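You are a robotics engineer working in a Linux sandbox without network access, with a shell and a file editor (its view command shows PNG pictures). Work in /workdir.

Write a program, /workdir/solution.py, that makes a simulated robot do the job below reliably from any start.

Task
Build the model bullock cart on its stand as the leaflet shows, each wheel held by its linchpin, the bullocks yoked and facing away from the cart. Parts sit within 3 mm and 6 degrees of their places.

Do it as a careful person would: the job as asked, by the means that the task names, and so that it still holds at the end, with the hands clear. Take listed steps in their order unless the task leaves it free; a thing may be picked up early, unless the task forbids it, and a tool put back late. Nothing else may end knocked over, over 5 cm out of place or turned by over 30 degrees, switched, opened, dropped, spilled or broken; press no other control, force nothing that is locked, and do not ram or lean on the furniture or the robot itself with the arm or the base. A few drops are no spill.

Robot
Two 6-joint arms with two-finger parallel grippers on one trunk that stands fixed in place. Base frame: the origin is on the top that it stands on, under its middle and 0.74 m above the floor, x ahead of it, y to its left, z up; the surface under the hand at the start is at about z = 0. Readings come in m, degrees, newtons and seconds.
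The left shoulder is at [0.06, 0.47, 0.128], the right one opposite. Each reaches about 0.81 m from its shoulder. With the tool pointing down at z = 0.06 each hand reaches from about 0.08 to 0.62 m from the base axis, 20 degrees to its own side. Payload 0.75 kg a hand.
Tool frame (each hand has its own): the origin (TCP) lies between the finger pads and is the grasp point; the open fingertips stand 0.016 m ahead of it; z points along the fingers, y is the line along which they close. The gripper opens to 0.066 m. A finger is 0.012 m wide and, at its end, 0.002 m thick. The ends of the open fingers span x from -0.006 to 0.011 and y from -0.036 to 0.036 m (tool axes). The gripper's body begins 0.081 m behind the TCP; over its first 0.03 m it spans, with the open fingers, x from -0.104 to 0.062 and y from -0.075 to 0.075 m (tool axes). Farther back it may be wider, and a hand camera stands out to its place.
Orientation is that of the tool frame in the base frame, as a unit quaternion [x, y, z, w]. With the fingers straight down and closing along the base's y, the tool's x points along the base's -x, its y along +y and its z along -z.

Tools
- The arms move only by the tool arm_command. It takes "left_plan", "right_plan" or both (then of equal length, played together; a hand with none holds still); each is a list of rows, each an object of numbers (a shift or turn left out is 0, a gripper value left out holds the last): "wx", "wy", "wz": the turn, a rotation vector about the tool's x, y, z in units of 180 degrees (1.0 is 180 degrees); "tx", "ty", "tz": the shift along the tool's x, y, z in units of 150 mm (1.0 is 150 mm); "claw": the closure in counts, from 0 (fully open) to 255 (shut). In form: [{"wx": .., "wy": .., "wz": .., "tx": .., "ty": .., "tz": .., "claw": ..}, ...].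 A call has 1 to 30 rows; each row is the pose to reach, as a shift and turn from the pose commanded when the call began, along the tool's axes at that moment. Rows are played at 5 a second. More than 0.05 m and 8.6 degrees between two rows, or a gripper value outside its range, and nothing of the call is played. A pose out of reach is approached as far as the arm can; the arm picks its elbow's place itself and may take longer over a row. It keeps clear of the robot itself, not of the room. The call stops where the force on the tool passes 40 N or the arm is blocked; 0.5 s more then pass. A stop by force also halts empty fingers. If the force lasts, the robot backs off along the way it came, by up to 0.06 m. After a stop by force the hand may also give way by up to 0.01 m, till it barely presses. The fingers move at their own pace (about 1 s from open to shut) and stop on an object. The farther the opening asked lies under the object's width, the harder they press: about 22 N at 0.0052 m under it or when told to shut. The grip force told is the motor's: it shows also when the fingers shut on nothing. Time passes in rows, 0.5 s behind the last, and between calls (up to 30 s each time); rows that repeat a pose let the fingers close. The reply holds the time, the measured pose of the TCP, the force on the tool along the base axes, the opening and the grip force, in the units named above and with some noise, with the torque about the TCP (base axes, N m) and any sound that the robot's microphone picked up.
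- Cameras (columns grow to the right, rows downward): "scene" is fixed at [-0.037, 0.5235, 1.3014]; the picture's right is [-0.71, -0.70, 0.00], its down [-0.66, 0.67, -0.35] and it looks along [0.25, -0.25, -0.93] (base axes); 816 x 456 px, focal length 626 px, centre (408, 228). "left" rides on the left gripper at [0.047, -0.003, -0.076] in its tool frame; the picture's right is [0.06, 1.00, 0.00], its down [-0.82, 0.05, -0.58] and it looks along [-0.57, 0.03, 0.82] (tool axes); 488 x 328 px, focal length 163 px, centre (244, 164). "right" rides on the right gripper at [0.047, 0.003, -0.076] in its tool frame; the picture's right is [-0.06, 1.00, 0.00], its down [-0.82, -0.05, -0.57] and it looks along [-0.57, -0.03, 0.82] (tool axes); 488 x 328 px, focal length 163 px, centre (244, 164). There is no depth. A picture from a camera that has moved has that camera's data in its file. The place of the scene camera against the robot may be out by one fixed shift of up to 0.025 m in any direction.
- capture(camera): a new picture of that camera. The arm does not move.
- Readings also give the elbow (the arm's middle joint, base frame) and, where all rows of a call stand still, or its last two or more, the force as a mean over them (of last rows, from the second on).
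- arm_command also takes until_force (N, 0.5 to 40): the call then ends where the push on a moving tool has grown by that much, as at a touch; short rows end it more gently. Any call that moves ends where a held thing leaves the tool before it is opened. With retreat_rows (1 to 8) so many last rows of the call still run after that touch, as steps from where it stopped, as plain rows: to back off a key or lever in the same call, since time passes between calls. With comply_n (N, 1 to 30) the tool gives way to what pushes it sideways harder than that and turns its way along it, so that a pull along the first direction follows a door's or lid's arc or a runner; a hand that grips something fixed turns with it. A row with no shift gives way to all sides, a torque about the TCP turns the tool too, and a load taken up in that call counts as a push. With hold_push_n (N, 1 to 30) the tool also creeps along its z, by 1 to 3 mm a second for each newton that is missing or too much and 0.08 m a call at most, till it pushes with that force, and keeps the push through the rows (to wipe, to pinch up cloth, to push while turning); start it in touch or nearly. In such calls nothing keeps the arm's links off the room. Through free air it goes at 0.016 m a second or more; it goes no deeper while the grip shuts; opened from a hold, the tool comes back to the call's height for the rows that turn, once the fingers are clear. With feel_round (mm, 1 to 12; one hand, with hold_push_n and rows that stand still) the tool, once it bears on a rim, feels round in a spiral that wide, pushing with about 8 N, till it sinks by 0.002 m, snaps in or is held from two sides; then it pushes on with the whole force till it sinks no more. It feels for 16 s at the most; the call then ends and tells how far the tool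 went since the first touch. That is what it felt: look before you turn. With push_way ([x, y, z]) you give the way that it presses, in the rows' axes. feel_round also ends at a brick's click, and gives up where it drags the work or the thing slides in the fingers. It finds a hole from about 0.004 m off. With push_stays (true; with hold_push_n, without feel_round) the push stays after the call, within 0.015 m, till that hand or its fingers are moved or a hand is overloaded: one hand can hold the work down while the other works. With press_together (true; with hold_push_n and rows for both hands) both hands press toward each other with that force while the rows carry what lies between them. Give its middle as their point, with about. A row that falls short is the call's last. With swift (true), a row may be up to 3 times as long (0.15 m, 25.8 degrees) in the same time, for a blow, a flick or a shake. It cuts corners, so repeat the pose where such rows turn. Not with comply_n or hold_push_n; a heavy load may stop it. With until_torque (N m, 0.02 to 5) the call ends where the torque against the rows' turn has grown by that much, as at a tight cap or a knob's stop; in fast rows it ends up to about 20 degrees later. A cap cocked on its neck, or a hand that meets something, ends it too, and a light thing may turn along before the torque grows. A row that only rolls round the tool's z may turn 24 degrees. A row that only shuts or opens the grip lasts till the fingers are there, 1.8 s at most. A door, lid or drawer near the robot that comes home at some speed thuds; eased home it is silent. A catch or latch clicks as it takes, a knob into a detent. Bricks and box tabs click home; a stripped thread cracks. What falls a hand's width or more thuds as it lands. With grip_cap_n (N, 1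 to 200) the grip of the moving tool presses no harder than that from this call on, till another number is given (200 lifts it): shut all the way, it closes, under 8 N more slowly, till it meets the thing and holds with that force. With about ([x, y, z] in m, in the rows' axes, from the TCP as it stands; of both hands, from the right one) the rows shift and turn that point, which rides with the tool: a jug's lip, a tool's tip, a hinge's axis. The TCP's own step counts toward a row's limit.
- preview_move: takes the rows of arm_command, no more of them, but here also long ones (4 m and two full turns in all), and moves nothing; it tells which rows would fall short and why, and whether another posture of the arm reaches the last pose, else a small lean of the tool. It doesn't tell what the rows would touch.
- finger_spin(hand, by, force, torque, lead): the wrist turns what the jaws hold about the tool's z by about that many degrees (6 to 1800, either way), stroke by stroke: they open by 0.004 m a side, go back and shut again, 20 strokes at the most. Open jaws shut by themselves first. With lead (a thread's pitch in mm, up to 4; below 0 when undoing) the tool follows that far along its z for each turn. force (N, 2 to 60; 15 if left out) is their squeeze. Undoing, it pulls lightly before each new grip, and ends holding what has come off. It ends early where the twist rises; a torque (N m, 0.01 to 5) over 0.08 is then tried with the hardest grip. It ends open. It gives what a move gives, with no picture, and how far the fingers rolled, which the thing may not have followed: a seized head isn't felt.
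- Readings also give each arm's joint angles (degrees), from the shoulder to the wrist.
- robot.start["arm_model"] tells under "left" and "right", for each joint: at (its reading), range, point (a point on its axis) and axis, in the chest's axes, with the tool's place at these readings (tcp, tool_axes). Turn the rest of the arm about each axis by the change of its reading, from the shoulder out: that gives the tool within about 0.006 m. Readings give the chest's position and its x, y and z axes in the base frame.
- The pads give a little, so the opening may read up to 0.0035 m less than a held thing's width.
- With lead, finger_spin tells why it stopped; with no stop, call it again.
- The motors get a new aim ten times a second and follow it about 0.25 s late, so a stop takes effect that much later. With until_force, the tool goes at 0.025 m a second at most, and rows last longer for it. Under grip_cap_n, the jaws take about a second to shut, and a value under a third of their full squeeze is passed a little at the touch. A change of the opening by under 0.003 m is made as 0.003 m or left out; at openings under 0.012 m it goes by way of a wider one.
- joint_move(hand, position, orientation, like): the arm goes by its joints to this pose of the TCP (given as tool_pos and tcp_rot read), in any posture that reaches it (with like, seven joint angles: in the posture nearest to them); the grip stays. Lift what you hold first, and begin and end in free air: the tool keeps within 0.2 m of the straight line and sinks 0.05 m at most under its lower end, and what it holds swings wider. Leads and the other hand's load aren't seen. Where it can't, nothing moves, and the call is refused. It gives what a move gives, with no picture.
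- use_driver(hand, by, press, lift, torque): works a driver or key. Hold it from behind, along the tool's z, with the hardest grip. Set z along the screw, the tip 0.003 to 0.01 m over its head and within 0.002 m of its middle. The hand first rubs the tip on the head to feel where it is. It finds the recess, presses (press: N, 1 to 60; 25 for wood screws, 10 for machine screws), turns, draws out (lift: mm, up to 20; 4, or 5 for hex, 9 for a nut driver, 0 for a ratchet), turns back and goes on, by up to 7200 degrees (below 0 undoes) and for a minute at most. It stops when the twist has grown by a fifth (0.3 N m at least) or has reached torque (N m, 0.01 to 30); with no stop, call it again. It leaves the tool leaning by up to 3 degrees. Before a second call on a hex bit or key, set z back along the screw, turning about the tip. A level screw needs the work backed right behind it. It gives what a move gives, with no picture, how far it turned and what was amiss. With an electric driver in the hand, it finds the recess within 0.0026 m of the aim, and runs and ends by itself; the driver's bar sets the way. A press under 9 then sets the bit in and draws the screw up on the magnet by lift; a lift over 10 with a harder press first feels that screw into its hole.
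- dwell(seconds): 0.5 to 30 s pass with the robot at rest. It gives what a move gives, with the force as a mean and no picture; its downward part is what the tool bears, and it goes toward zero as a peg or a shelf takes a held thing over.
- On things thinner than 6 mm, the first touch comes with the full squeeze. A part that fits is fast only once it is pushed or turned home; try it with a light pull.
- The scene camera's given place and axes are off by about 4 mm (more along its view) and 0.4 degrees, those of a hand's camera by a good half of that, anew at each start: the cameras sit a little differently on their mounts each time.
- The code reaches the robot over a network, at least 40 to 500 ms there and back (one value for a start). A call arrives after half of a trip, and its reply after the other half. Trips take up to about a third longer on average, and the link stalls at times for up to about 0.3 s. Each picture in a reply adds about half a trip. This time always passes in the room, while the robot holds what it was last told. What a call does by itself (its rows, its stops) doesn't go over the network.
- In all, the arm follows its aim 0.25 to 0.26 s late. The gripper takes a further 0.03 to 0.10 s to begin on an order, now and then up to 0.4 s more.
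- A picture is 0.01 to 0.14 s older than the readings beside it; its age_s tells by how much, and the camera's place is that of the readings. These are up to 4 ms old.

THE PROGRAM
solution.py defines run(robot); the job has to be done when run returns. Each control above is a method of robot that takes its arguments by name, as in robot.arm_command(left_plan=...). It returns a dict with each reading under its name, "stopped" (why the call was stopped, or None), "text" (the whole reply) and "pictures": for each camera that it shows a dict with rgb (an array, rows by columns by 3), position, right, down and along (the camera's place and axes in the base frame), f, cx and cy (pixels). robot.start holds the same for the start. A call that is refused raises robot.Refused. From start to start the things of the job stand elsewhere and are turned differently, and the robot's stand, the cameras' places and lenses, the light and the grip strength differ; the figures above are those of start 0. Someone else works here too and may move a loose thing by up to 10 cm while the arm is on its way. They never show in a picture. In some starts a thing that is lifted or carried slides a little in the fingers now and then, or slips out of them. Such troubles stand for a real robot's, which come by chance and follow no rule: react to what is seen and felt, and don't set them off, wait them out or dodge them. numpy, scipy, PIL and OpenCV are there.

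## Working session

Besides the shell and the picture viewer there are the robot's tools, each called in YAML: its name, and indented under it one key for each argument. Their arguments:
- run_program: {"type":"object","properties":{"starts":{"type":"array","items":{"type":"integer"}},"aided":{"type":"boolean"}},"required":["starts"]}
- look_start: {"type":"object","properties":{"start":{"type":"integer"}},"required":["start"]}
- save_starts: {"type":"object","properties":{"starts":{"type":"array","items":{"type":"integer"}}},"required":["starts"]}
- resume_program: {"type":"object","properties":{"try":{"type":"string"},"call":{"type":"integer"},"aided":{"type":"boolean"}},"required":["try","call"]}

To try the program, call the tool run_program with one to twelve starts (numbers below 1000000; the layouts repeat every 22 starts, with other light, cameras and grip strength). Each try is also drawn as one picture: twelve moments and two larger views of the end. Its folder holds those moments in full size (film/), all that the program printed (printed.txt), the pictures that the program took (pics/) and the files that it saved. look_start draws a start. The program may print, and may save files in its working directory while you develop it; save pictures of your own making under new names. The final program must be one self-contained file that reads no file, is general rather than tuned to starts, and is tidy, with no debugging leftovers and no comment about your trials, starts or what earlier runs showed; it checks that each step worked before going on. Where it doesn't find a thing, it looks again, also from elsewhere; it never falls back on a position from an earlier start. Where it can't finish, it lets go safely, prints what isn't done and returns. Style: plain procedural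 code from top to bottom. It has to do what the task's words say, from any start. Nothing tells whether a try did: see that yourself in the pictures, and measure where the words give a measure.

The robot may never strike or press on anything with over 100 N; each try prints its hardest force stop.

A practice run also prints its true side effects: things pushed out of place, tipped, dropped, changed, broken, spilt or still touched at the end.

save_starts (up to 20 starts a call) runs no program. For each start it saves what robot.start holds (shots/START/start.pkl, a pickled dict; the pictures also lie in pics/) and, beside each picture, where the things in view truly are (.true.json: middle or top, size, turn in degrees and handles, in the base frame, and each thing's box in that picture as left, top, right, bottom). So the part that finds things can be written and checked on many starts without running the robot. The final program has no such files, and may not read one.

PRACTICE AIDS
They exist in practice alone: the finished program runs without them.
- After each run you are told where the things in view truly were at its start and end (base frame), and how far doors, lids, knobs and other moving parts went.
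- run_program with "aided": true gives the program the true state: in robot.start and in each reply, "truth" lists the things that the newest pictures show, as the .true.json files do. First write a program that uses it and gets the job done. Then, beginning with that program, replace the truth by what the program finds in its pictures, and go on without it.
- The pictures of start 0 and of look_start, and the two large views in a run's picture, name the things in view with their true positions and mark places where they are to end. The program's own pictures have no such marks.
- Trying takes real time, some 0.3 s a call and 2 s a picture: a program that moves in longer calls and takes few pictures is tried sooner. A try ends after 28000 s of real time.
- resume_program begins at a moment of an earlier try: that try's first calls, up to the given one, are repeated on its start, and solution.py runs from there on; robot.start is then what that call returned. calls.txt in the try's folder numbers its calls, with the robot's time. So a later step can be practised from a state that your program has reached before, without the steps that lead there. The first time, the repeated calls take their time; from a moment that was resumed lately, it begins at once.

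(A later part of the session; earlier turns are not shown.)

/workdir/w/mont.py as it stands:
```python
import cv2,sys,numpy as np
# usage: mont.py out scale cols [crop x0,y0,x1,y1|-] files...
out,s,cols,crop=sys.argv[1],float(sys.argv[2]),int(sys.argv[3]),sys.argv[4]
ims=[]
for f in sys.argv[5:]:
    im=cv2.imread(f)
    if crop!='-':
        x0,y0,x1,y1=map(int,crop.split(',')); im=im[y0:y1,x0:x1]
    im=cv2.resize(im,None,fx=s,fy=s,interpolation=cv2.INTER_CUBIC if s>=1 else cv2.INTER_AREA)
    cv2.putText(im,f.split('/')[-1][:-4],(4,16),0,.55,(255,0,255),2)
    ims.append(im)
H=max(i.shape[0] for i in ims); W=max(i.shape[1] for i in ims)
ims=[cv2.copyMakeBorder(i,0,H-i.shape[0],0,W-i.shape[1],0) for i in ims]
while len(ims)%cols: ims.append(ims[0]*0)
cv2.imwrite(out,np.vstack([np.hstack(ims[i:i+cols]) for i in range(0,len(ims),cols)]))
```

View /workdir/w/a.png

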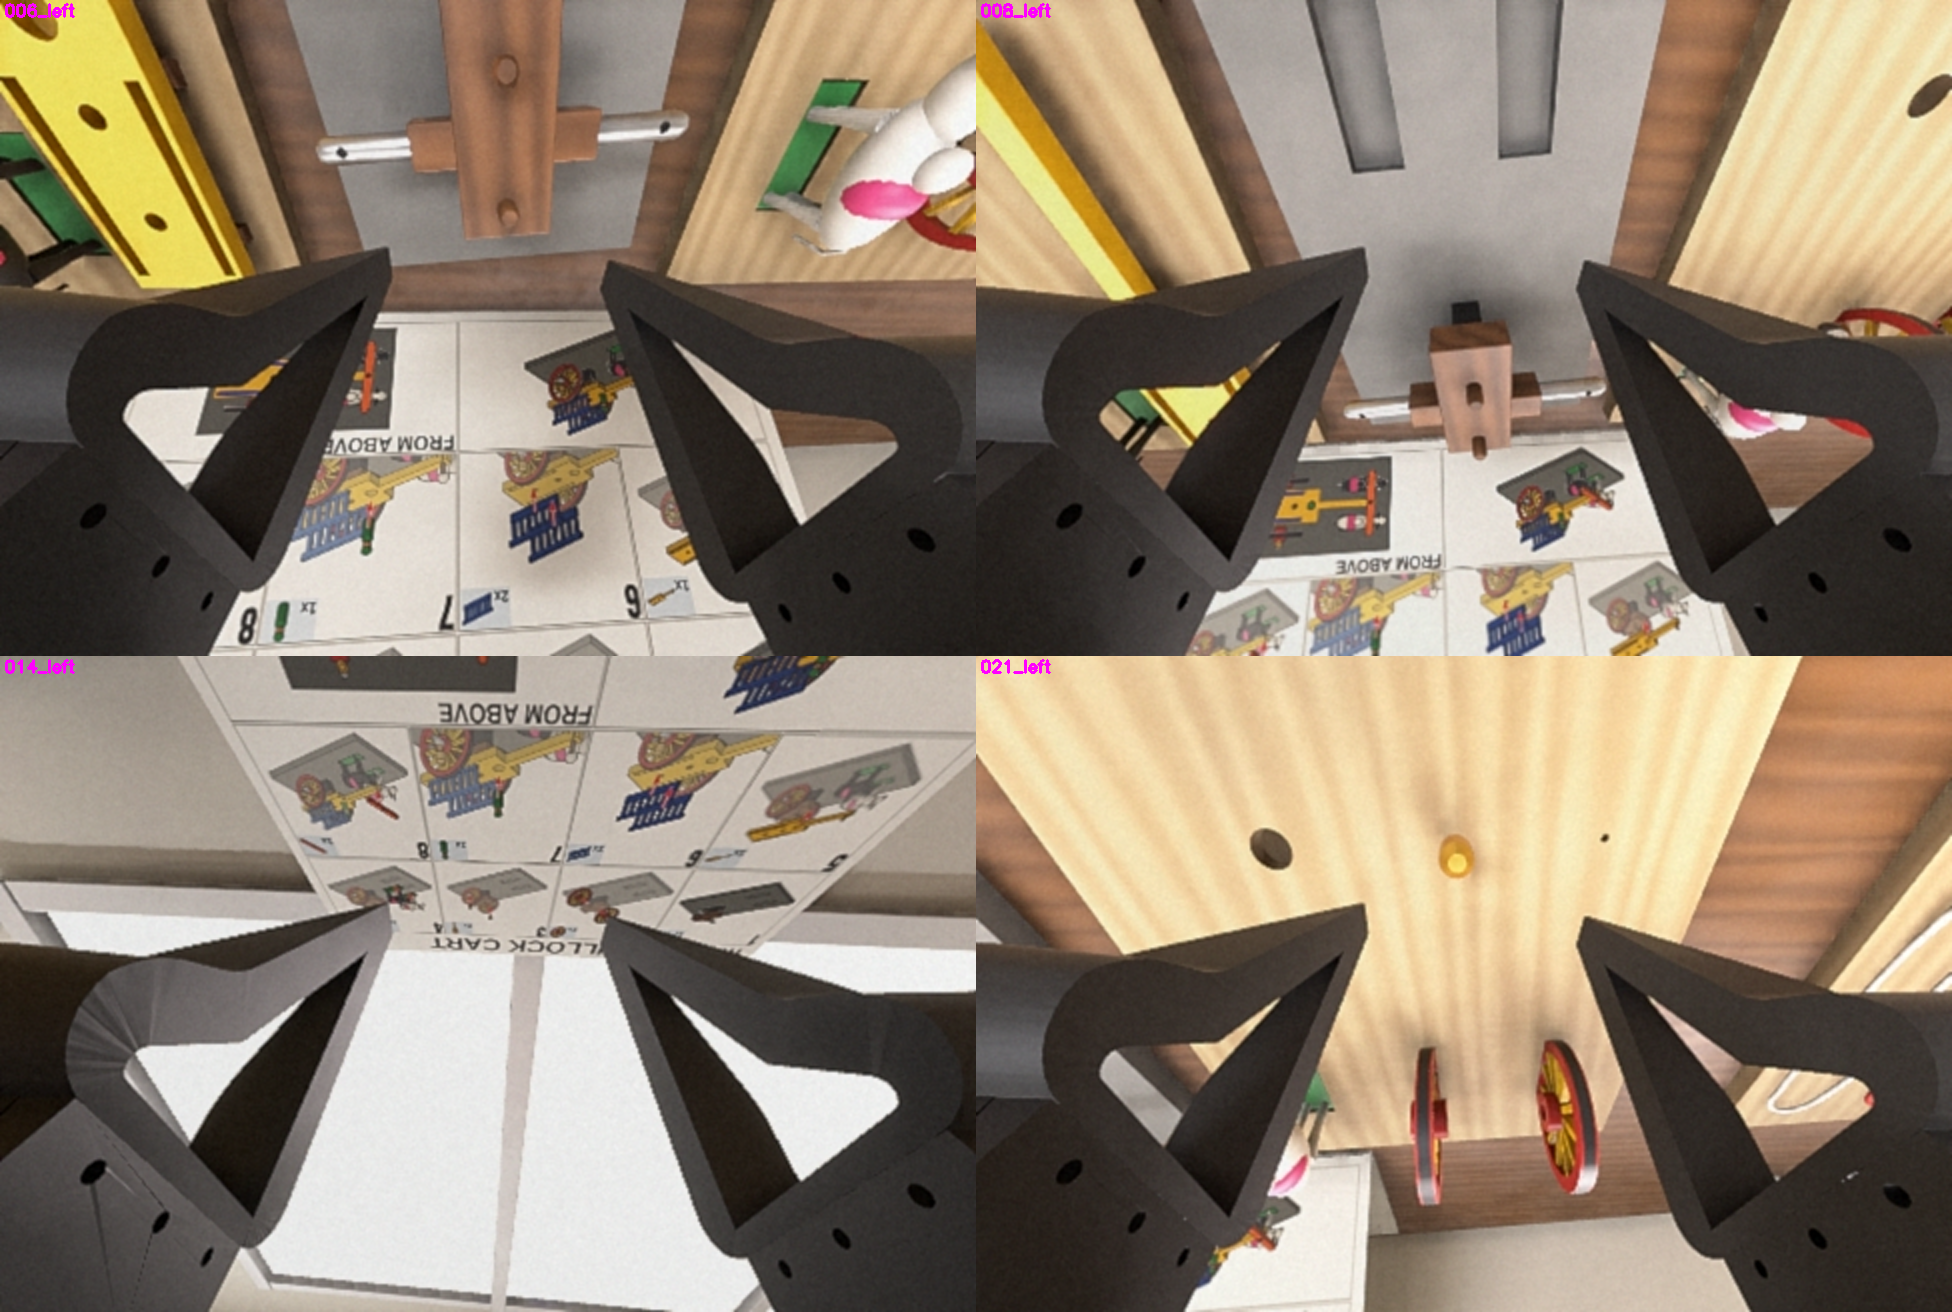

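View /workdir/w/b.png

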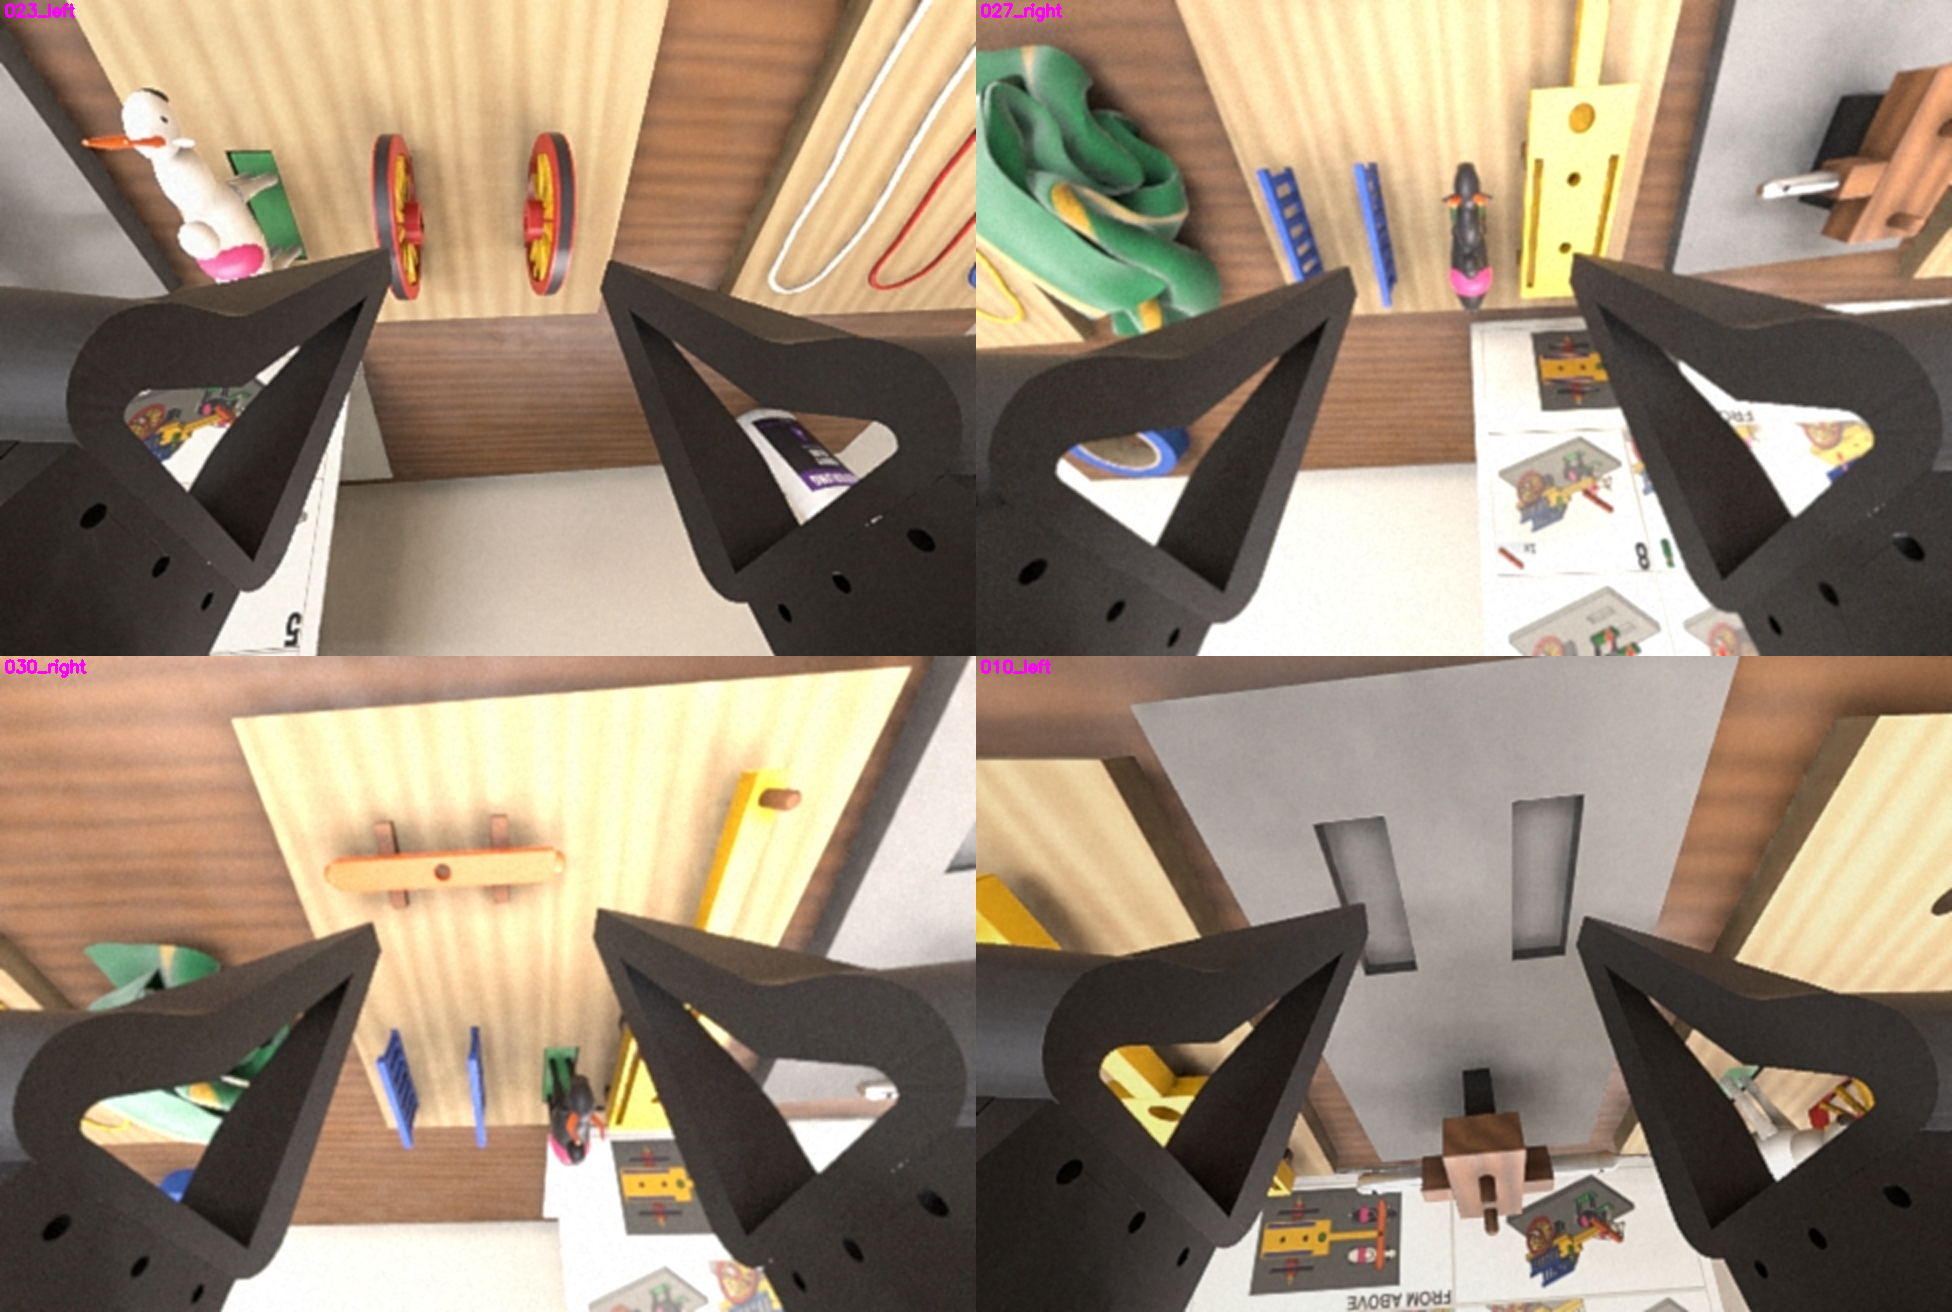

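```bash
cd /workdir; mkdir -p dev; cat > dev/kin.py <<'E'
import numpy as np
from scipy.spatial.transform import Rotation as Rot
SH={'left':np.array([0.06,0.47,0.128]),'right':np.array([0.06,-0.47,0.128])}
L1=np.hypot(0.3,0.06); A1=np.arctan2(0.06,0.3); L2=0.3; L3=0.1997
def T(R=np.eye(3),p=(0,0,0)):
    M=np.eye(4); M[:3,:3]=R; M[:3,3]=p; return M
def rx(a): c,s=np.cos(a),np.sin(a); return np.array([[1,0,0],[0,c,-s],[0,s,c]])
def ry(a): c,s=np.cos(a),np.sin(a); return np.array([[c,0,s],[0,1,0],[-s,0,c]])
def rz(a): c,s=np.cos(a),np.sin(a); return np.array([[c,-s,0],[s,c,0],[0,0,1]])
inv=np.linalg.inv
DOWN=np.diag([-1.,1,-1])
def pose(p,yaw=0,pitch=0,roll=0):
    return T(Rot.from_euler('ZYX',[yaw,pitch,roll],degrees=True).as_matrix()@DOWN,p)
def read(r,h): return T(Rot.from_quat(r[h+'_tcp_rot']).as_matrix(),r[h+'_tool_pos'])
FL=ry(np.pi/2)
def chain(h,q):
    R1=rz(q[0]); R2=R1@ry(q[1]); e=SH[h]+R2@[0.06,0,0.3]; R3=R2@ry(q[2]); w=e+R3@[L2,0,0]
    R4=R3@rx(q[3]); R5=R4@ry(q[4]); R6=R5@rx(q[5]); p=w+R6@[L3,0,0]
    return T(R6@FL,p),np.array([SH[h],SH[h],e,w,w,w]),np.array([[0,0,1],R1[:,1],R1[:,1],R3[:,0],R4[:,1],R5[:,0]])
def fk(h,q): return chain(h,q)[0]
def jac(h,q):
    M,P,A=chain(h,q); return np.vstack([np.cross(A,M[:3,3]-P).T,A.T])
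def ik(h,M,near=None):
    w=M[:3,3]-L3*M[:3,2]-SH[h]; q1=np.arctan2(w[1],w[0]); r=np.hypot(w[0],w[1]); d=np.linalg.norm(w)
    if d>L1+L2: return None
    a=np.arccos((L1*L1+d*d-L2*L2)/(2*L1*d)); b=np.arccos((L2*L2+d*d-L1*L1)/(2*L2*d)); el=np.arctan2(w[2],r)
    q2=np.pi/2-(el+a)-A1; q3=(b-el)-q2
    W=(rz(q1)@ry(q2+q3)).T@M[:3,:3]@FL.T
    q5=np.arccos(np.clip(W[0,0],-1,1)); q4=np.arctan2(W[1,0],-W[2,0]); q6=np.arctan2(W[0,1],W[0,2])
    return np.array([q1,q2,q3,q4,q5,q6])
def log6(M): return np.r_[M[:3,3],Rot.from_matrix(M[:3,:3]).as_rotvec()]
def exp6(v): return T(Rot.from_rotvec(v[3:]).as_matrix(),v[:3])
def campose(p): 
    R=np.array([p['right'],p['down'],p['along']],float).T
    return T(Rot.from_matrix(R).as_matrix(),p['position'])
E
cd dev; python3 -c "
from kin import *
import pickle
np.set_printoptions(precision=4,suppress=True,linewidth=200)
for s in [0,1,7,12,16]:
    d=pickle.load(open(f'../shots/{s}/start.pkl','rb'))
    for h in SH:
        M=read(d,h); q=ik(h,M); print(h,np.degrees(q).round(2),d[h+'_joint angles'],abs(fk(h,q)-M).max().round(6), log6(inv(M)@campose(d['pictures'][h])))
"
```

```text
left [-34.42   8.43  -9.26  -0.01  91.65 -34.08] [34.4, 8.5, 0.0, 80.6, 0.0, 91.7, 34.1] 0.0 [ 0.0474 -0.0025 -0.0752 -0.49   -0.4587  1.4584]
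right [ 52.85  20.75 -26.85  -0.03  97.08  52.62] [52.8, 20.8, 0.0, 63.1, 0.1, 97.1, 52.5] 0.0 [ 0.0472  0.0023 -0.0766 -0.4683 -0.495   1.5743]
left [-41.1    8.67  -9.59   0.07  91.89 -40.87] [41.1, 8.8, 0.0, 80.3, 0.0, 91.9, 40.8] 0.0 [ 0.0471 -0.0035 -0.0749 -0.4903 -0.4631  1.4573]
right [ 51.71  15.24 -18.62   0.11  94.35  51.38] [51.7, 15.3, 0.0, 71.2, 0.1, 94.4, 51.3] 0.0 [ 0.0468  0.0028 -0.0768 -0.4693 -0.4987  1.5726]
left [-41.63  10.77 -12.38   0.06  92.59 -41.4 ] [41.6, 10.8, 0.0, 77.5, 0.0, 92.6, 41.4] 0.0 [ 0.0477 -0.0026 -0.0756 -0.4894 -0.4619  1.4579]
right [ 51.91  17.47 -30.2    0.03 103.63  51.68] [51.9, 17.6, 0.0, 59.7, 0.1, 103.7, 51.6] 0.0 [ 0.047   0.0025 -0.0765 -0.4678 -0.4971  1.5734]
left [-54.04  26.81 -36.42   0.01 100.6  -53.81] [54.0, 27.0, 0.0, 53.3, 0.1, 100.7, 53.8] 0.0 [ 0.0464 -0.0023 -0.0748 -0.4914 -0.4596  1.457 ]
right [30.5  -0.14  1.41 -0.11 89.45 30.27] [30.5, -0.1, 0.0, 91.4, -0.1, 89.5, 30.2] 0.0 [ 0.0474  0.0029 -0.0765 -0.4713 -0.497   1.5731]
left [-53.26  25.02 -40.97   0.05 106.77 -53.02] [53.3, 25.2, 0.0, 48.8, 0.0, 106.9, 52.9] 0.0 [ 0.047  -0.0035 -0.0753 -0.4911 -0.4615  1.459 ]
right [ 49.64   2.72 -15.37   0.06 103.45  49.31] [49.6, 2.8, 0.0, 74.5, 0.2, 103.5, 49.3] 0.0 [ 0.0466  0.0029 -0.0768 -0.4696 -0.4973  1.5742]
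```

```bash
cd /workdir; cat > dev/drv.py <<'E'
from kin import *
import pickle,time
class Drv:
    def __init__(s,robot):
        s.robot=robot; s.r=robot.start; s.cmd={h:read(s.r,h) for h in SH}; s.log=[]; s.claw={h:0 for h in SH}
    def rows(s,h,poses,claw=None):
        out=[]
        for G in poses:
            v=log6(inv(s.cmd[h])@G); row=dict(zip(['tx','ty','tz','wx','wy','wz'],map(float,np.r_[v[:3]/0.15,v[3:]/np.pi])))
            if claw is not None: row['claw']=claw
            out.append(row)
        return out
    def play(s,h,poses,claw=None,quiet=True,**kw):
        for i in range(0,len(poses),30):
            P=poses[i:i+30]
            for G in P: assert ik(h,G) is not None,('reach',G[:3,3])
            s.r=s.robot.arm_command(**{h+'_plan':s.rows(h,P,claw)},**kw); s.cmd[h]=P[-1]
            s.log.append(dict(kind='move',hand=h,cmd=P[-1],r={k:v for k,v in s.r.items() if k not in('pictures',)}))
            if s.r['stopped']: print('STOP',s.r['stopped'],s.r['text'][:300])
        return s.r
    def go(s,h,G,claw=None,hold=1,step=0.04,**kw):
        v=log6(inv(s.cmd[h])@G); n=max(1,int(np.ceil(max(np.linalg.norm(v[:3])/step,np.degrees(np.linalg.norm(v[3:]))/8))))
        return s.play(h,[s.cmd[h]@exp6(v*i/n) for i in list(range(1,n+1))+[n]*hold],claw,**kw)
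    def cap(s,c,tag=''):
        p=s.robot.capture(camera=c)
        s.log.append(dict(kind='pic',cam=c,tag=tag,pic=p['pictures'][c],truth=p.get('truth'),cmd=dict(s.cmd),r={k:v for k,v in s.r.items() if k not in('pictures',)}))
        return p['pictures'][c]
    def save(s): pickle.dump(s.log,open('log.pkl','wb'))
def look(h,target,dist,yaw,pitch,roll=0):
    """tool pose whose camera looks at target from dist"""
    M=pose([0,0,0],yaw,pitch,roll); R=M[:3,:3]
    ray=R@np.array([-0.35,0,0.937]); cam=np.array(target)-dist*ray
    M[:3,3]=cam-R@[0.047,0,-0.076]; return M
E
cat > solution.py <<'E'
import sys; sys.path.insert(0,'/workdir/dev')
from drv import *
def run(robot):
    d=Drv(robot); rng=np.random.default_rng(1)
    th={t['name']:t for t in robot.start['truth']}
    c=np.array(th['cart stand']['centre']); c[2]=0
    d.go('right',pose([0.30,-0.35,0.25]))
    n=0
    while n<45:
        tg=c+[rng.uniform(-0.06,0.09),rng.uniform(-.03,.03),0.04]
        G=look('left',tg,rng.uniform(0.13,0.30),rng.uniform(-100,60),rng.uniform(-45,25),rng.uniform(-20,20))
        q=ik('left',G)
        if q is None or G[2,3]<0.115 or q[2]<np.radians(-55) or q[4]<0.4 or q[4]>2.1 or abs(q[3])>1.2: continue
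        P=G@np.array([[x,y,-0.085,1] for x in(-.104,.062) for y in(-.075,.075)]).T
        if P[2].min()<0.125 or (P[0]-0.72*P[2]).max()>0.46: continue
        try: d.go('left',G)
        except AssertionError: continue
        d.cap('left','stand'); n+=1
    d.go('left',pose(c+[0.03,0,0.15]))
    G=pose(c+[0.03,0,0.13])
    for ax in range(6):
        for sg in(1,-1):
            q=ik('left',G); q[ax]+=sg*0.06
            d.go('left',fk('left',q)); d.go('left',G); d.cap('left',f'hyst{ax}{sg}')
    d.save()
E
```

```text
(no output)
```

run_program:
  starts: [0,12]
  aided: true

```text
start 0: the program ran to its end; ended at 166 s after 128 calls; force stops 0; side effects: cart road is still touched; picture: runs/005_start0/film.png
truly, at the start (base frame, m): cart stand middle [0.328, 0.199, 0.04], turned -86.0 degrees; cart wheel middle [0.405, 0.525, 0.044], turned 0.0 degrees; brass linchpin middle [0.191, 0.578, 0.006], turned 168.0 degrees; cart side rail middle [0.416, -0.087, 0.026], turned -91.0 degrees; cart wheel middle [0.405, 0.45, 0.044], turned 0.0 degrees; brass linchpin middle [0.265, 0.47, 0.023], turned -90.0 degrees; cart side rail middle [0.415, -0.142, 0.026], turned -91.0 degrees; white toy bullock middle [0.394, 0.37, 0.047], turned -90.0 degrees; black toy bullock middle [0.417, -0.027, 0.047], turned -91.0 degrees; cart bed middle [0.354, 0.04, 0.035], turned -91.0 degrees; cart yoke middle [0.266, -0.088, 0.027], turned -91.0 degrees; cart body board middle [0.347, -0.04, 0.011], turned -91.0 degrees; cart leaflet middle [0.607, 0.179, 0.133], turned -91.0 degrees; green cloth middle [0.388, -0.278, 0.024], its own corners [[0.387, -0.268, 0.001], [0.304, -0.326, 0.002], [0.439, -0.246, 0.033], [0.515, -0.295, 0.001]], 17%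 lying open; cart wheel board middle [0.345, 0.45, 0.007], turned -90.0 degrees; yellow plug middle [0.259, -0.392, 0.02], turned -90.0 degrees
truly, at the end (base frame, m): cart stand middle [0.327, 0.199, 0.04], turned -86.0 degrees; cart wheel middle [0.405, 0.525, 0.044], turned 0.0 degrees; brass linchpin middle [0.191, 0.578, 0.006], turned 168.0 degrees; cart side rail middle [0.416, -0.087, 0.026], turned -91.0 degrees; cart wheel middle [0.405, 0.45, 0.044], turned 0.0 degrees; brass linchpin middle [0.265, 0.47, 0.023], turned -90.0 degrees; cart side rail middle [0.415, -0.142, 0.026], turned -91.0 degrees; white toy bullock middle [0.394, 0.37, 0.047], turned -90.0 degrees; black toy bullock middle [0.417, -0.027, 0.047], turned -91.0 degrees; cart bed middle [0.354, 0.04, 0.035], turned -91.0 degrees; cart yoke middle [0.266, -0.088, 0.027], turned -91.0 degrees; cart leaflet middle [0.607, 0.179, 0.133], turned -91.0 degrees; cart wheel board middle [0.345, 0.45, 0.007], turned -90.0 degrees; yellow plug middle [0.259, -0.392, 0.02], turned -90.0 degrees; yellow plug middle [0.259, -0.434, 0.02], turned -90.0 degrees; green cloth middle [0.388, -0.278, 0.024], its own corners [[0.387, -0.268, 0.001], [0.304, -0.326, 0.002], [0.439, -0.246, 0.033], [0.515, -0.295, 0.001]], 17% lying open

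start 12: the program ran to its end; ended at 183 s after 128 calls; force stops 1, the hardest at 40 N; side effects: none; picture: runs/005_start12/film.png
truly, at the start (base frame, m): cart stand middle [0.324, 0.093, 0.04], turned -84.0 degrees; cart wheel middle [0.405, 0.425, 0.044], turned 0.0 degrees; brass linchpin middle [0.187, 0.4, 0.006], turned -125.0 degrees; cart side rail middle [0.369, -0.205, 0.026], turned -89.0 degrees; cart wheel middle [0.405, 0.35, 0.044], turned 0.0 degrees; brass linchpin middle [0.144, 0.342, 0.006], turned -82.0 degrees; cart side rail middle [0.37, -0.26, 0.026], turned -89.0 degrees; white toy bullock middle [0.394, 0.27, 0.047], turned -90.0 degrees; black toy bullock middle [0.366, -0.145, 0.047], turned -89.0 degrees; cart bed middle [0.3, -0.081, 0.035], turned -89.0 degrees; cart yoke middle [0.219, -0.214, 0.027], turned -89.0 degrees; green peg doll middle [0.272, 0.542, 0.021], turned 153.0 degrees; green cloth middle [0.388, -0.378, 0.024], its own corners [[0.388, -0.367, 0.001], [0.304, -0.426, 0.002], [0.44, -0.346, 0.033], [0.515, -0.395, 0.001]], 17% lying open; cart body board middle [0.297, -0.162, 0.011], turned -89.0 degrees; cart leaflet middle [0.61, 0.075, 0.133], turned -91.0 degrees; yellow lead middle [0.381, -0.513, 0.016]
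truly, at the end (base frame, m): cart stand middle [0.364, 0.092, 0.04], turned -91.0 degrees; cart wheel middle [0.407, 0.425, 0.044], turned 2.0 degrees; brass linchpin middle [0.187, 0.4, 0.006], turned -125.0 degrees; cart side rail middle [0.369, -0.205, 0.026], turned -89.0 degrees; cart wheel middle [0.409, 0.35, 0.044], turned 2.0 degrees; brass linchpin middle [0.144, 0.342, 0.006], turned -82.0 degrees; cart side rail middle [0.37, -0.26, 0.026], turned -89.0 degrees; white toy bullock middle [0.401, 0.27, 0.047], turned -88.0 degrees; black toy bullock middle [0.366, -0.145, 0.047], turned -89.0 degrees; cart bed middle [0.3, -0.081, 0.035], turned -89.0 degrees; cart yoke middle [0.219, -0.214, 0.027], turned -89.0 degrees; green peg doll middle [0.272, 0.542, 0.021], turned 153.0 degrees; cart leaflet middle [0.654, 0.067, 0.133], turned -90.0 degrees; green cloth middle [0.388, -0.378, 0.024], its own corners [[0.388, -0.367, 0.001], [0.304, -0.426, 0.002], [0.44, -0.346, 0.033], [0.515, -0.395, 0.001]], 17% lying open; yellow plug middle [0.259, -0.492, 0.02], turned -90.0 degrees; cart wheel board middle [0.349, 0.348, 0.007], turned -88.0 degrees
STOP stopped in row 2 (left hand): the force on the tool passed its limit at 40 N (the readings are from after the stop); the commanded pose is now the measured one t: 152.9
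left_tool_pos: [0.4343, 0.0938, 0.0615]
left_tcp_rot: [0.289, 0.956, -0.056, 0.012]
left_force: [5.5, -4.8, 2.0]
left_moment: [0.08, 0.12, -0.11]
left_finger_gap: 0.066
left_finger_force: 0.0
left_joint angles: [43.2, 36.2, 0.0, 68.2, 5.5, 71.5, 7.9]
left_elbow: [0.224, 0.3159, 0.3351]
righ
```

```bash
cd /workdir/dev; python3 -c "
from kin import *
import pickle
np.set_printoptions(precision=1,suppress=True,linewidth=200)
for s in [0]:
    L=pickle.load(open(f'../runs/005_start{s}/log.pkl','rb'))
    for i,e in enumerate(L):
        if e['kind']=='move' and e['hand']=='left':
            M=read(e['r'],'left'); G=e['cmd']; qc=ik('left',G); qm=ik('left',M)
            if i<100 and i%4==1 or i>118: print(i,(M-G)[:3,3]*1e3,np.degrees(qc),np.degrees(qm-qc) if qm is not None else None,[l for l in e['r']['text'].split('\n') if not l.startswith(('left_','right_','chest','t:','left joints'))])
"
```

```text
1 [-0.3  0.3  5.1] [-42.   14.7  -9.2   7.1  87.9  53.3] [-0.  -0.4 -0.3  0.1  0.4 -0.3] []
5 [ 0.2 -0.6  2.1] [-45.2 -20.2  49.4  28.6  27.6 -16.9] [-0.2 -0.1 -0.3  0.1  0.5 -0.2] []
9 [ 0.7 -0.4 -1.2] [-60.7 -13.1  29.5  13.3  67.   24.8] [-0.2  0.6 -0.4  0.4  0.5 -0.6] []
13 [18.6 11.7 15.4] [ -80.4   14.2    3.1   25.7   94.7 -112.7] [ 3.6 -5.9  3.5 -0.6 -4.9 16.4] ["left hand out of reach, approached as far as the arm can: row 6 (row 6: the arm would meet the robot's body; short by 0.013 m and 6.0 degrees)"]
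17 [ 33.  -11.9  -1.4] [-40.5   1.7   6.4 -16.2  82.4 -54.5] [  3.3  12.  -14.5  -3.   11.9  12.4] []
21 [ 34.9 -23.6  -4.1] [-44.6  -1.1  13.3  13.1  66.4  47.7] [  4.9   9.  -11.5  -9.3   3.6  19.6] []
25 [ 50.1 -29.4 -14.6] [-20.6  -0.1   9.6 -20.   75.9  58.4] [  0.1  18.2 -21.1  -2.7  13.1   8.2] []
29 [31.5 -2.5  0.1] [-51.3  -4.2  20.8  -1.9  71.2 -66.8] [ 6.6  7.5 -8.7 -5.3  7.  19.7] []
33 [ 22.4 -22.2  -1.3] [-42.2  12.1   0.1  -2.   79.1  -9.2] [  1.7   9.5 -13.5  -4.1   9.   14.2] []
37 [32.1 -0.5  7.2] [-57.2 -17.   43.    8.9  41.8 -13.5] [ 12.9   5.4  -7.5 -20.    6.3  35.7] []
41 [ 32.6 -13.5  -1.6] [-45.9  -8.3  30.8   3.1  51.5 -69.4] [  6.8   8.9 -10.5 -10.9   7.   23. ] []
45 [50.  -5.3  4.3] [-40.  -12.   17.5  -4.8  84.6   2.9] [  6.7  11.6 -13.   -3.2   7.6  18.1] []
49 [20.1 20.7 -2.2] [-54.1   8.5  -0.6   1.2  93.2 -15.8] [ 5.4  0.2  0.3 -1.6  0.7 23.3] []
53 [25.7 31.1  0.7] [-61.7  -2.7  15.7   8.4  81.  -87.4] [10.1 -3.1  2.9 -5.2 -2.2 28.4] []
57 [ 61.5  33.2 -55.5] [-17.6   2.8   8.6 -28.5  76.5 -50.1] [  9.9  23.2 -18.1  -7.   16.9  13.2] []
61 [45.1 53.5  1.2] [ -77.3   -6.5   31.1   32.7   62.4 -129.7] [ 25.2  -9.1   5.6 -25.9 -10.6  42.5] []
65 [ 52.6  52.9 -13. ] [-61.5 -13.5  29.   13.6  65.6 -46.4] [ 27.2   2.2  -0.3 -23.1   0.9  41.8] []
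69 [ 40.8  36.5 -29.5] [-45.9  15.9  -6.1  -0.9  83.5 -97.3] [ 12.8   7.9  -4.7 -11.8   5.8  23.2] []
73 [ 67.6  57.1 -13.9] [-63.9 -36.9  47.3  18.8  57.5 -16.6] [ 47.6   9.1  -4.1 -41.    4.2  67.6] []
77 [ 53.   50.5 -11.7] [-61.4  -7.9  23.7  10.   67.6 -48.4] [ 24.2   2.5  -0.5 -20.4   2.3  37.7] []
81 [ 51.4  46.3 -17.6] [-46.9 -18.9  40.3  -7.5  48.5 -41. ] [ 25.8  12.1  -6.4 -22.7  14.9  40.7] []
85 [ 34.8  62.3 -22.9] [-70.6  -1.6  21.1  20.5  72.8 -79.4] [ 21.1  -8.5  12.  -17.2 -13.   35.1] []
89 [ 21.8  20.1 -40.3] [-34.3  30.3 -23.9 -10.  103.8 -84.2] [ 6.3  9.5 -5.2 -6.4  5.  22.7] []
93 [ 40.   44.8 -45.7] [-42.3  10.6   5.3  -0.   74.1 -42.3] [ 14.7   7.3  -0.2 -13.3  -0.4  27.4] []
119 [ 29.   37.5 -43.6] [-42.3  10.6   5.3  -0.   70.7 -42.3] [ 13.5   6.5   0.6 -15.3   0.3  28.6] []
120 [ 35.3  38.9 -43.3] [-42.3  10.6   5.3  -0.   74.1 -42.3] [ 13.8   6.6   0.4 -13.6  -0.9  27.1] []
122 [ 34.1  40.1 -43.1] [-42.3  10.6   5.3  -0.   74.1 -38.8] [ 13.9   6.6   0.3 -13.6  -0.4  27.9] []
123 [ 33.   40.3 -43.2] [-42.3  10.6   5.3  -0.   74.1 -42.3] [ 13.8   6.6   0.4 -13.6  -0.2  28.8] []
125 [ 33.   40.4 -43.4] [-42.3  10.6   5.3  -0.   74.1 -45.7] [ 13.9   6.6   0.4 -13.6  -0.2  28.5] []
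126 [ 34.1  40.1 -43.6] [-42.3  10.6   5.3  -0.   74.1 -42.3] [ 13.9   6.6   0.4 -13.7  -0.5  27.1] []
```

```bash
cd /workdir/dev; python3 -c "
from kin import *
import pickle
np.set_printoptions(precision=3,suppress=True,linewidth=200)
for s in [0,12]:
    L=pickle.load(open(f'../runs/005_start{s}/log.pkl','rb'))
    for i,e in enumerate(L):
        if e['kind']=='move' and e['hand']=='left':
            M=read(e['r'],'left'); m=[l for l in e['r']['text'].split('\n') if not l.startswith(('left_','right_','chest','t:','left joints'))]
            if m: print(i,M[:3,3],'x',M[:3,0],'z',M[:3,2],'wrist',M[:3,3]-.2*M[:3,2],np.degrees(ik('left',M)).round(0),m[0][60:])
    C=[log6(inv(read(e['r'],'left'))@campose(e['pic'])) for e in L if e['kind']=='pic']
    print(np.mean(C,0)*1e3,np.std(C,0)*1e3)
"
```

```text
13 [0.222 0.151 0.164] x [-0.877 -0.203 -0.436] z [ 0.361  0.321 -0.875] wrist [0.149 0.087 0.339] [-77.   8.   7.  25.  90. -96.] w 6 (row 6: the arm would meet the robot's body; short by 0.013 m and 6.0 degrees)
47 [0.419 0.155 0.22 ] x [-0.896  0.354  0.268] z [-0.245  0.109 -0.963] wrist [0.468 0.133 0.412] [-40.  43. -63.  -5. 125. -20.] w 6 (row 6: joint 5 at its end (1 is at the shoulder); short by 0.024 m and 6.0 degrees)
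55 [0.2   0.215 0.157] x [-0.913  0.192 -0.359] z [ 0.376  0.058 -0.925] wrist [0.125 0.204 0.342] [-76. -13.  31.  24.  72. -73.] w 4 (row 4: the arm would meet the robot's body; short by 0.014 m and 5.0 degrees)
83 [0.458 0.203 0.171] x [-0.793 -0.256  0.553] z [-0.537 -0.136 -0.832] wrist [0.565 0.231 0.337] [-25.  48. -59. -25. 125. -53.] w 6 (row 6: joint 5 at its end (1 is at the shoulder); short by 0.018 m and 4.0 degrees)
[  47.497   -2.419  -75.241 -489.323 -460.442 1459.348] [0.327 0.532 0.227 1.293 1.3   1.211]
3 [0.219 0.104 0.183] x [-0.531  0.831 -0.165] z [ 0.353  0.04  -0.935] wrist [0.149 0.096 0.37 ] [-77.   5.   4.  21.  78. -25.] w 7 (row 7: the arm would meet the robot's body; short by 0.011 m and 3.0 degrees)
11 [0.237 0.05  0.171] x [-0.932 -0.058 -0.357] z [ 0.329  0.27  -0.905] wrist [ 0.171 -0.004  0.352] [-77.  26. -23.  23.  98. -82.] w 5 (row 5: the arm would meet the robot's body; short by 0.013 m and 7.0 degrees)
13 [0.335 0.053 0.221] x [-0.912 -0.276  0.305] z [-0.313 -0.015 -0.95 ] wrist [0.398 0.056 0.411] [-51.  47. -71. -18. 124. -76.] w 6 (row 6: joint 5 at its end (1 is at the shoulder); short by 0.005 m and 1.0 degrees)
19 [0.434 0.074 0.171] x [0.245 0.963 0.114] z [ 0.038  0.108 -0.993] wrist [0.426 0.052 0.37 ] [-49.  54. -75.   6. 115.  58.] w 3 (row 3: the arm is stretched; short by 0.005 m and 4.0 degrees)
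47 [0.237 0.168 0.082] x [-0.653  0.51  -0.56 ] z [ 0.561 -0.171 -0.81 ] wrist [0.125 0.202 0.244] [-76.  -3.  42.  49.  42. -76.] w 3 (row 3: the arm would meet the robot's body; short by 0.008 m and 3.0 degrees)
83 [0.482 0.159 0.152] x [ 0.232  0.955 -0.183] z [-0.317 -0.104 -0.943] wrist [0.545 0.18  0.341] [-31.  53. -69. -17. 118.  68.] w 4 (row 4: the arm is stretched; short by 0.012 m and 5.0 degrees)
98 [0.434 0.094 0.061] x [-0.833  0.551 -0.055] z [-0.009 -0.114 -0.993] wrist [0.436 0.117 0.26 ] [-43.  36. -22.  -5.  72.  -8.] 
99 [0.434 0.098 0.081] x [-0.836  0.543 -0.079] z [-0.014 -0.164 -0.986] wrist [0.437 0.131 0.279] [-42.  33. -20.  -8.  71.  -6.] 
101 [0.436 0.103 0.109] x [-0.837  0.534 -0.12 ] z [-0.005 -0.226 -0.974] wrist [0.437 0.148 0.304] [-40.  30. -19. -11.  71.  -5.] 
102 [0.433 0.099 0.091] x [-0.835  0.541 -0.098] z [-0.003 -0.182 -0.983] wrist [0.433 0.135 0.288] [-42.  32. -19.  -8.  71.  -6.] 
104 [0.434 0.108 0.077] x [-0.833  0.548 -0.073] z [-0.001 -0.133 -0.991] wrist [0.434 0.135 0.275] [-42.  33. -18.  -6.  71.  -7.] 
105 [0.433 0.101 0.083] x [-0.838  0.54  -0.08 ] z [-0.012 -0.165 -0.986] wrist [0.435 0.134 0.28 ] [-42.  33. -19.  -8.  71.  -6.] 
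107 [0.433 0.09  0.097] x [-0.841  0.531 -0.105] z [-0.013 -0.214 -0.977] wrist [0.436 0.133 0.292] [-42.  32. -21. -10.  71.  -6.] 
108 [0.435 0.097 0.092] x [-0.837  0.537 -0.099] z [ 0.    -0.181 -0.984] wrist [0.435 0.133 0.289] [-42.  32. -20.  -8.  71.  -7.] 
110 [0.446 0.098 0.092] x [-0.829  0.541 -0.144] z [ 0.054 -0.179 -0.982] wrist [0.435 0.133 0.289] [-42.  32. -20.  -6.  69.  -7.] 
111 [0.436 0.096 0.091] x [-0.837  0.537 -0.105] z [ 0.005 -0.184 -0.983] wrist [0.435 0.133 0.287] [-42.  32. -20.  -8.  71.  -7.] 
113 [0.423 0.097 0.091] x [-0.839  0.542 -0.053] z [-0.056 -0.183 -0.982] wrist [0.435 0.134 0.287] [-42.  32. -20. -10.  73.  -6.] 
114 [0.432 0.098 0.09 ] x [-0.833  0.546 -0.089] z [-0.013 -0.179 -0.984] wrist [0.435 0.134 0.287] [-42.  32. -20.  -9.  72.  -6.] 
116 [0.433 0.108 0.089] x [-0.836  0.545 -0.062] z [-0.008 -0.125 -0.992] wrist [0.435 0.133 0.287] [-42.  32. -20.  -6.  73.  -7.] 
117 [0.433 0.099 0.09 ] x [-0.837  0.541 -0.087] z [-0.01  -0.174 -0.985] wrist [0.435 0.134 0.287] [-42.  32. -20.  -8.  72.  -6.] 
119 [0.435 0.087 0.092] x [-0.836  0.533 -0.13 ] z [ 0.004 -0.231 -0.973] wrist [0.435 0.134 0.287] [-42.  32. -20. -10.  69.  -6.] 
120 [0.435 0.097 0.09 ] x [-0.835  0.541 -0.104] z [ 0.003 -0.184 -0.983] wrist [0.435 0.134 0.287] [-42.  32. -20.  -8.  71.  -6.] 
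122 [0.434 0.098 0.089] x [-0.804  0.586 -0.103] z [-0.004 -0.179 -0.984] wrist [0.435 0.134 0.286] [-42.  32. -20.  -8.  71.  -3.] 
123 [0.434 0.098 0.089] x [-0.832  0.547 -0.098] z [-0.003 -0.18  -0.984] wrist [0.435 0.134 0.286] [-42.  32. -20.  -8.  71.  -6.] 
125 [0.433 0.098 0.089] x [-0.864  0.497 -0.084] z [-0.007 -0.178 -0.984] wrist [0.435 0.134 0.286] [-42.  32. -20.  -8.  71.  -9.] 
126 [0.433 0.098 0.089] x [-0.835  0.542 -0.094] z [-0.006 -0.179 -0.984] wrist [0.434 0.134 0.286] [-42.  32. -20.  -8.  71.  -6.] 
[  47.255   -2.245  -75.423 -491.359 -460.403 1458.778] [0.486 0.336 0.703 2.265 2.879 1.172]
```

```bash
cd /workdir; python3 -c "
import cv2,numpy as np
ims=[cv2.imread(f'shots/{s}/pics/000_{c}.png') for s in range(1,16) for c in ['left','right']]
ims=[cv2.resize(i,None,fx=.66,fy=.66,interpolation=cv2.INTER_AREA) for i in ims]
cv2.imwrite('w/a.png',np.vstack([np.hstack(ims[i:i+6]) for i in range(0,30,6)]))
"
```

```text
(no output)
```

View /workdir/w/a.png

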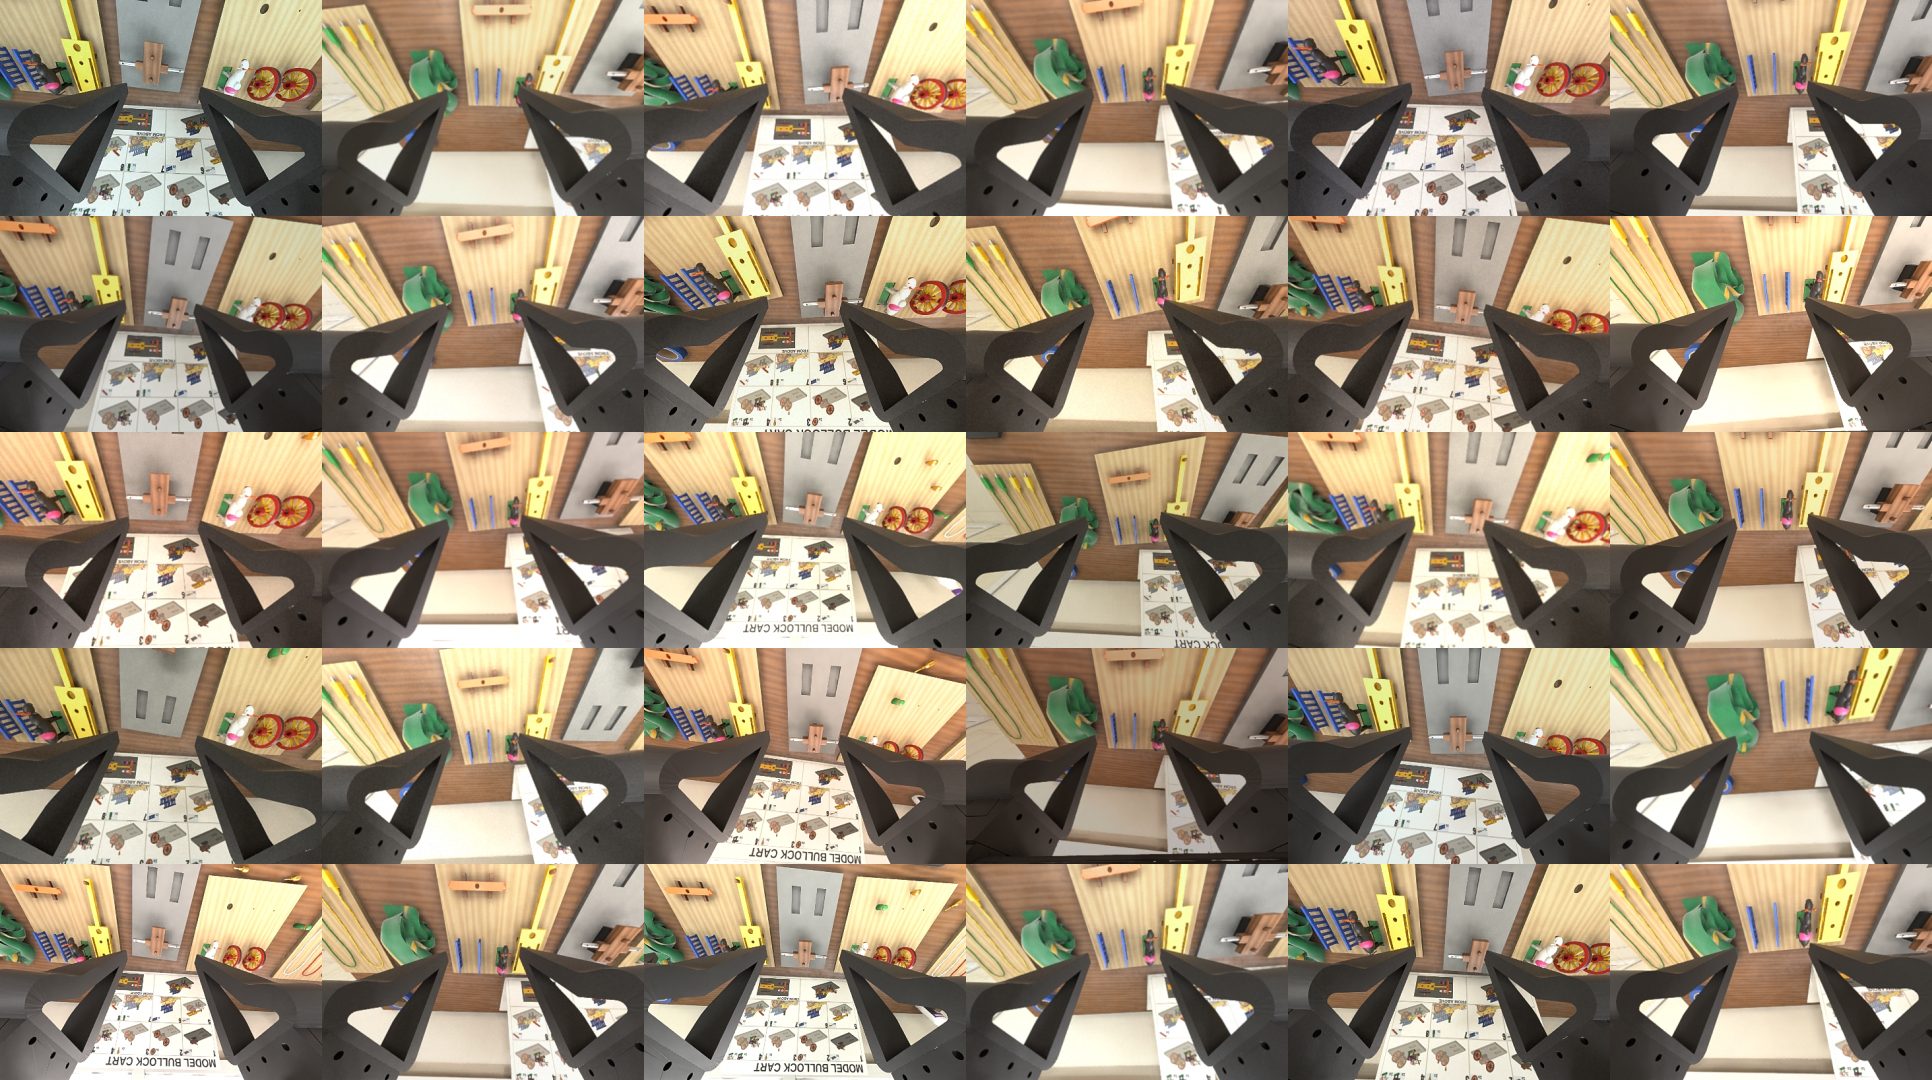

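```bash
cd /workdir/dev; python3 -c "
from kin import *
import pickle,cv2
from scipy.optimize import least_squares
np.set_printoptions(precision=1,suppress=True,linewidth=200)
d=pickle.load(open('../shots/21/start.pkl','rb')); p=d['pictures']['scene']; C=campose(p)
S=T(rz(np.radians(180)),[0.306,0.183,0]); C=inv(S)@C
def ray(u,v): return C[:3,:3]@np.array([(u/2.2-p['cx'])/p['f'],(v/2.2-p['cy'])/p['f'],1])
def hit(u,v,ax,val): r=ray(u,v); return (C[:3,3]+r*(val-C[ax,3])/r[ax])*1e3
for z in [.014]:
  for uv in [(643,613),(818,733),(1062,515),(715,613),(778,565),(798,578),(735,626),(783,661),(846,607),(868,622),(805,675)]: print(uv,hit(*uv,2,z))
for uv in [(902,462),(940,432)]: print('peg',hit(*uv,2,.079))
for uv in [(861,478),(893,495),(968,445),(935,427)]: print('block',hit(*uv,2,.068))
for uv in [(846,430),(998,509),(879,445),(957,490)]: print('axle',hit(*uv,2,.054))
"
cd ../runs/005_start0/pics; ls | head -20; python3 /workdir/w/mont.py /workdir/w/a.png 1.3 3 - $(ls *left.png | sed -n '2,10p')
```

```text
(643, 613) [122.3 -74.9  14. ]
(818, 733) [120.4  86.   14. ]
(1062, 515) [-143.8   84.8   14. ]
(715, 613) [ 90.5 -37.6  14. ]
(778, 565) [ 29.2 -37.5  14. ]
(798, 578) [ 29.4 -17.8  14. ]
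(735, 626) [ 90.1 -18.7  14. ]
(783, 661) [91.6 27.8 14. ]
(846, 607) [28.4 26.5 14. ]
(868, 622) [29.1 47.2 14. ]
(805, 675) [91.  47.1 14. ]
peg [-54.9   5.9  79. ]
peg [-97.6   5.1  79. ]
block [-33.1 -13.1  68. ]
block [-34.1  15.5  68. ]
block [-109.8   21.3   68. ]
block [-110.3   -9.7   68. ]
axle [-78.3 -68.5  54. ]
axle [-82.2  70.3  54. ]
axle [-81.1 -38.4  54. ]
axle [-79.3  36.1  54. ]
000_left.json
000_left.png
000_right.json
000_right.png
000_scene.json
000_scene.png
004_left.json
004_left.png
006_left.json
006_left.png
008_left.json
008_left.png
011_left.json
011_left.png
014_left.json
014_left.png
016_left.json
016_left.png
019_left.json
019_left.png
```

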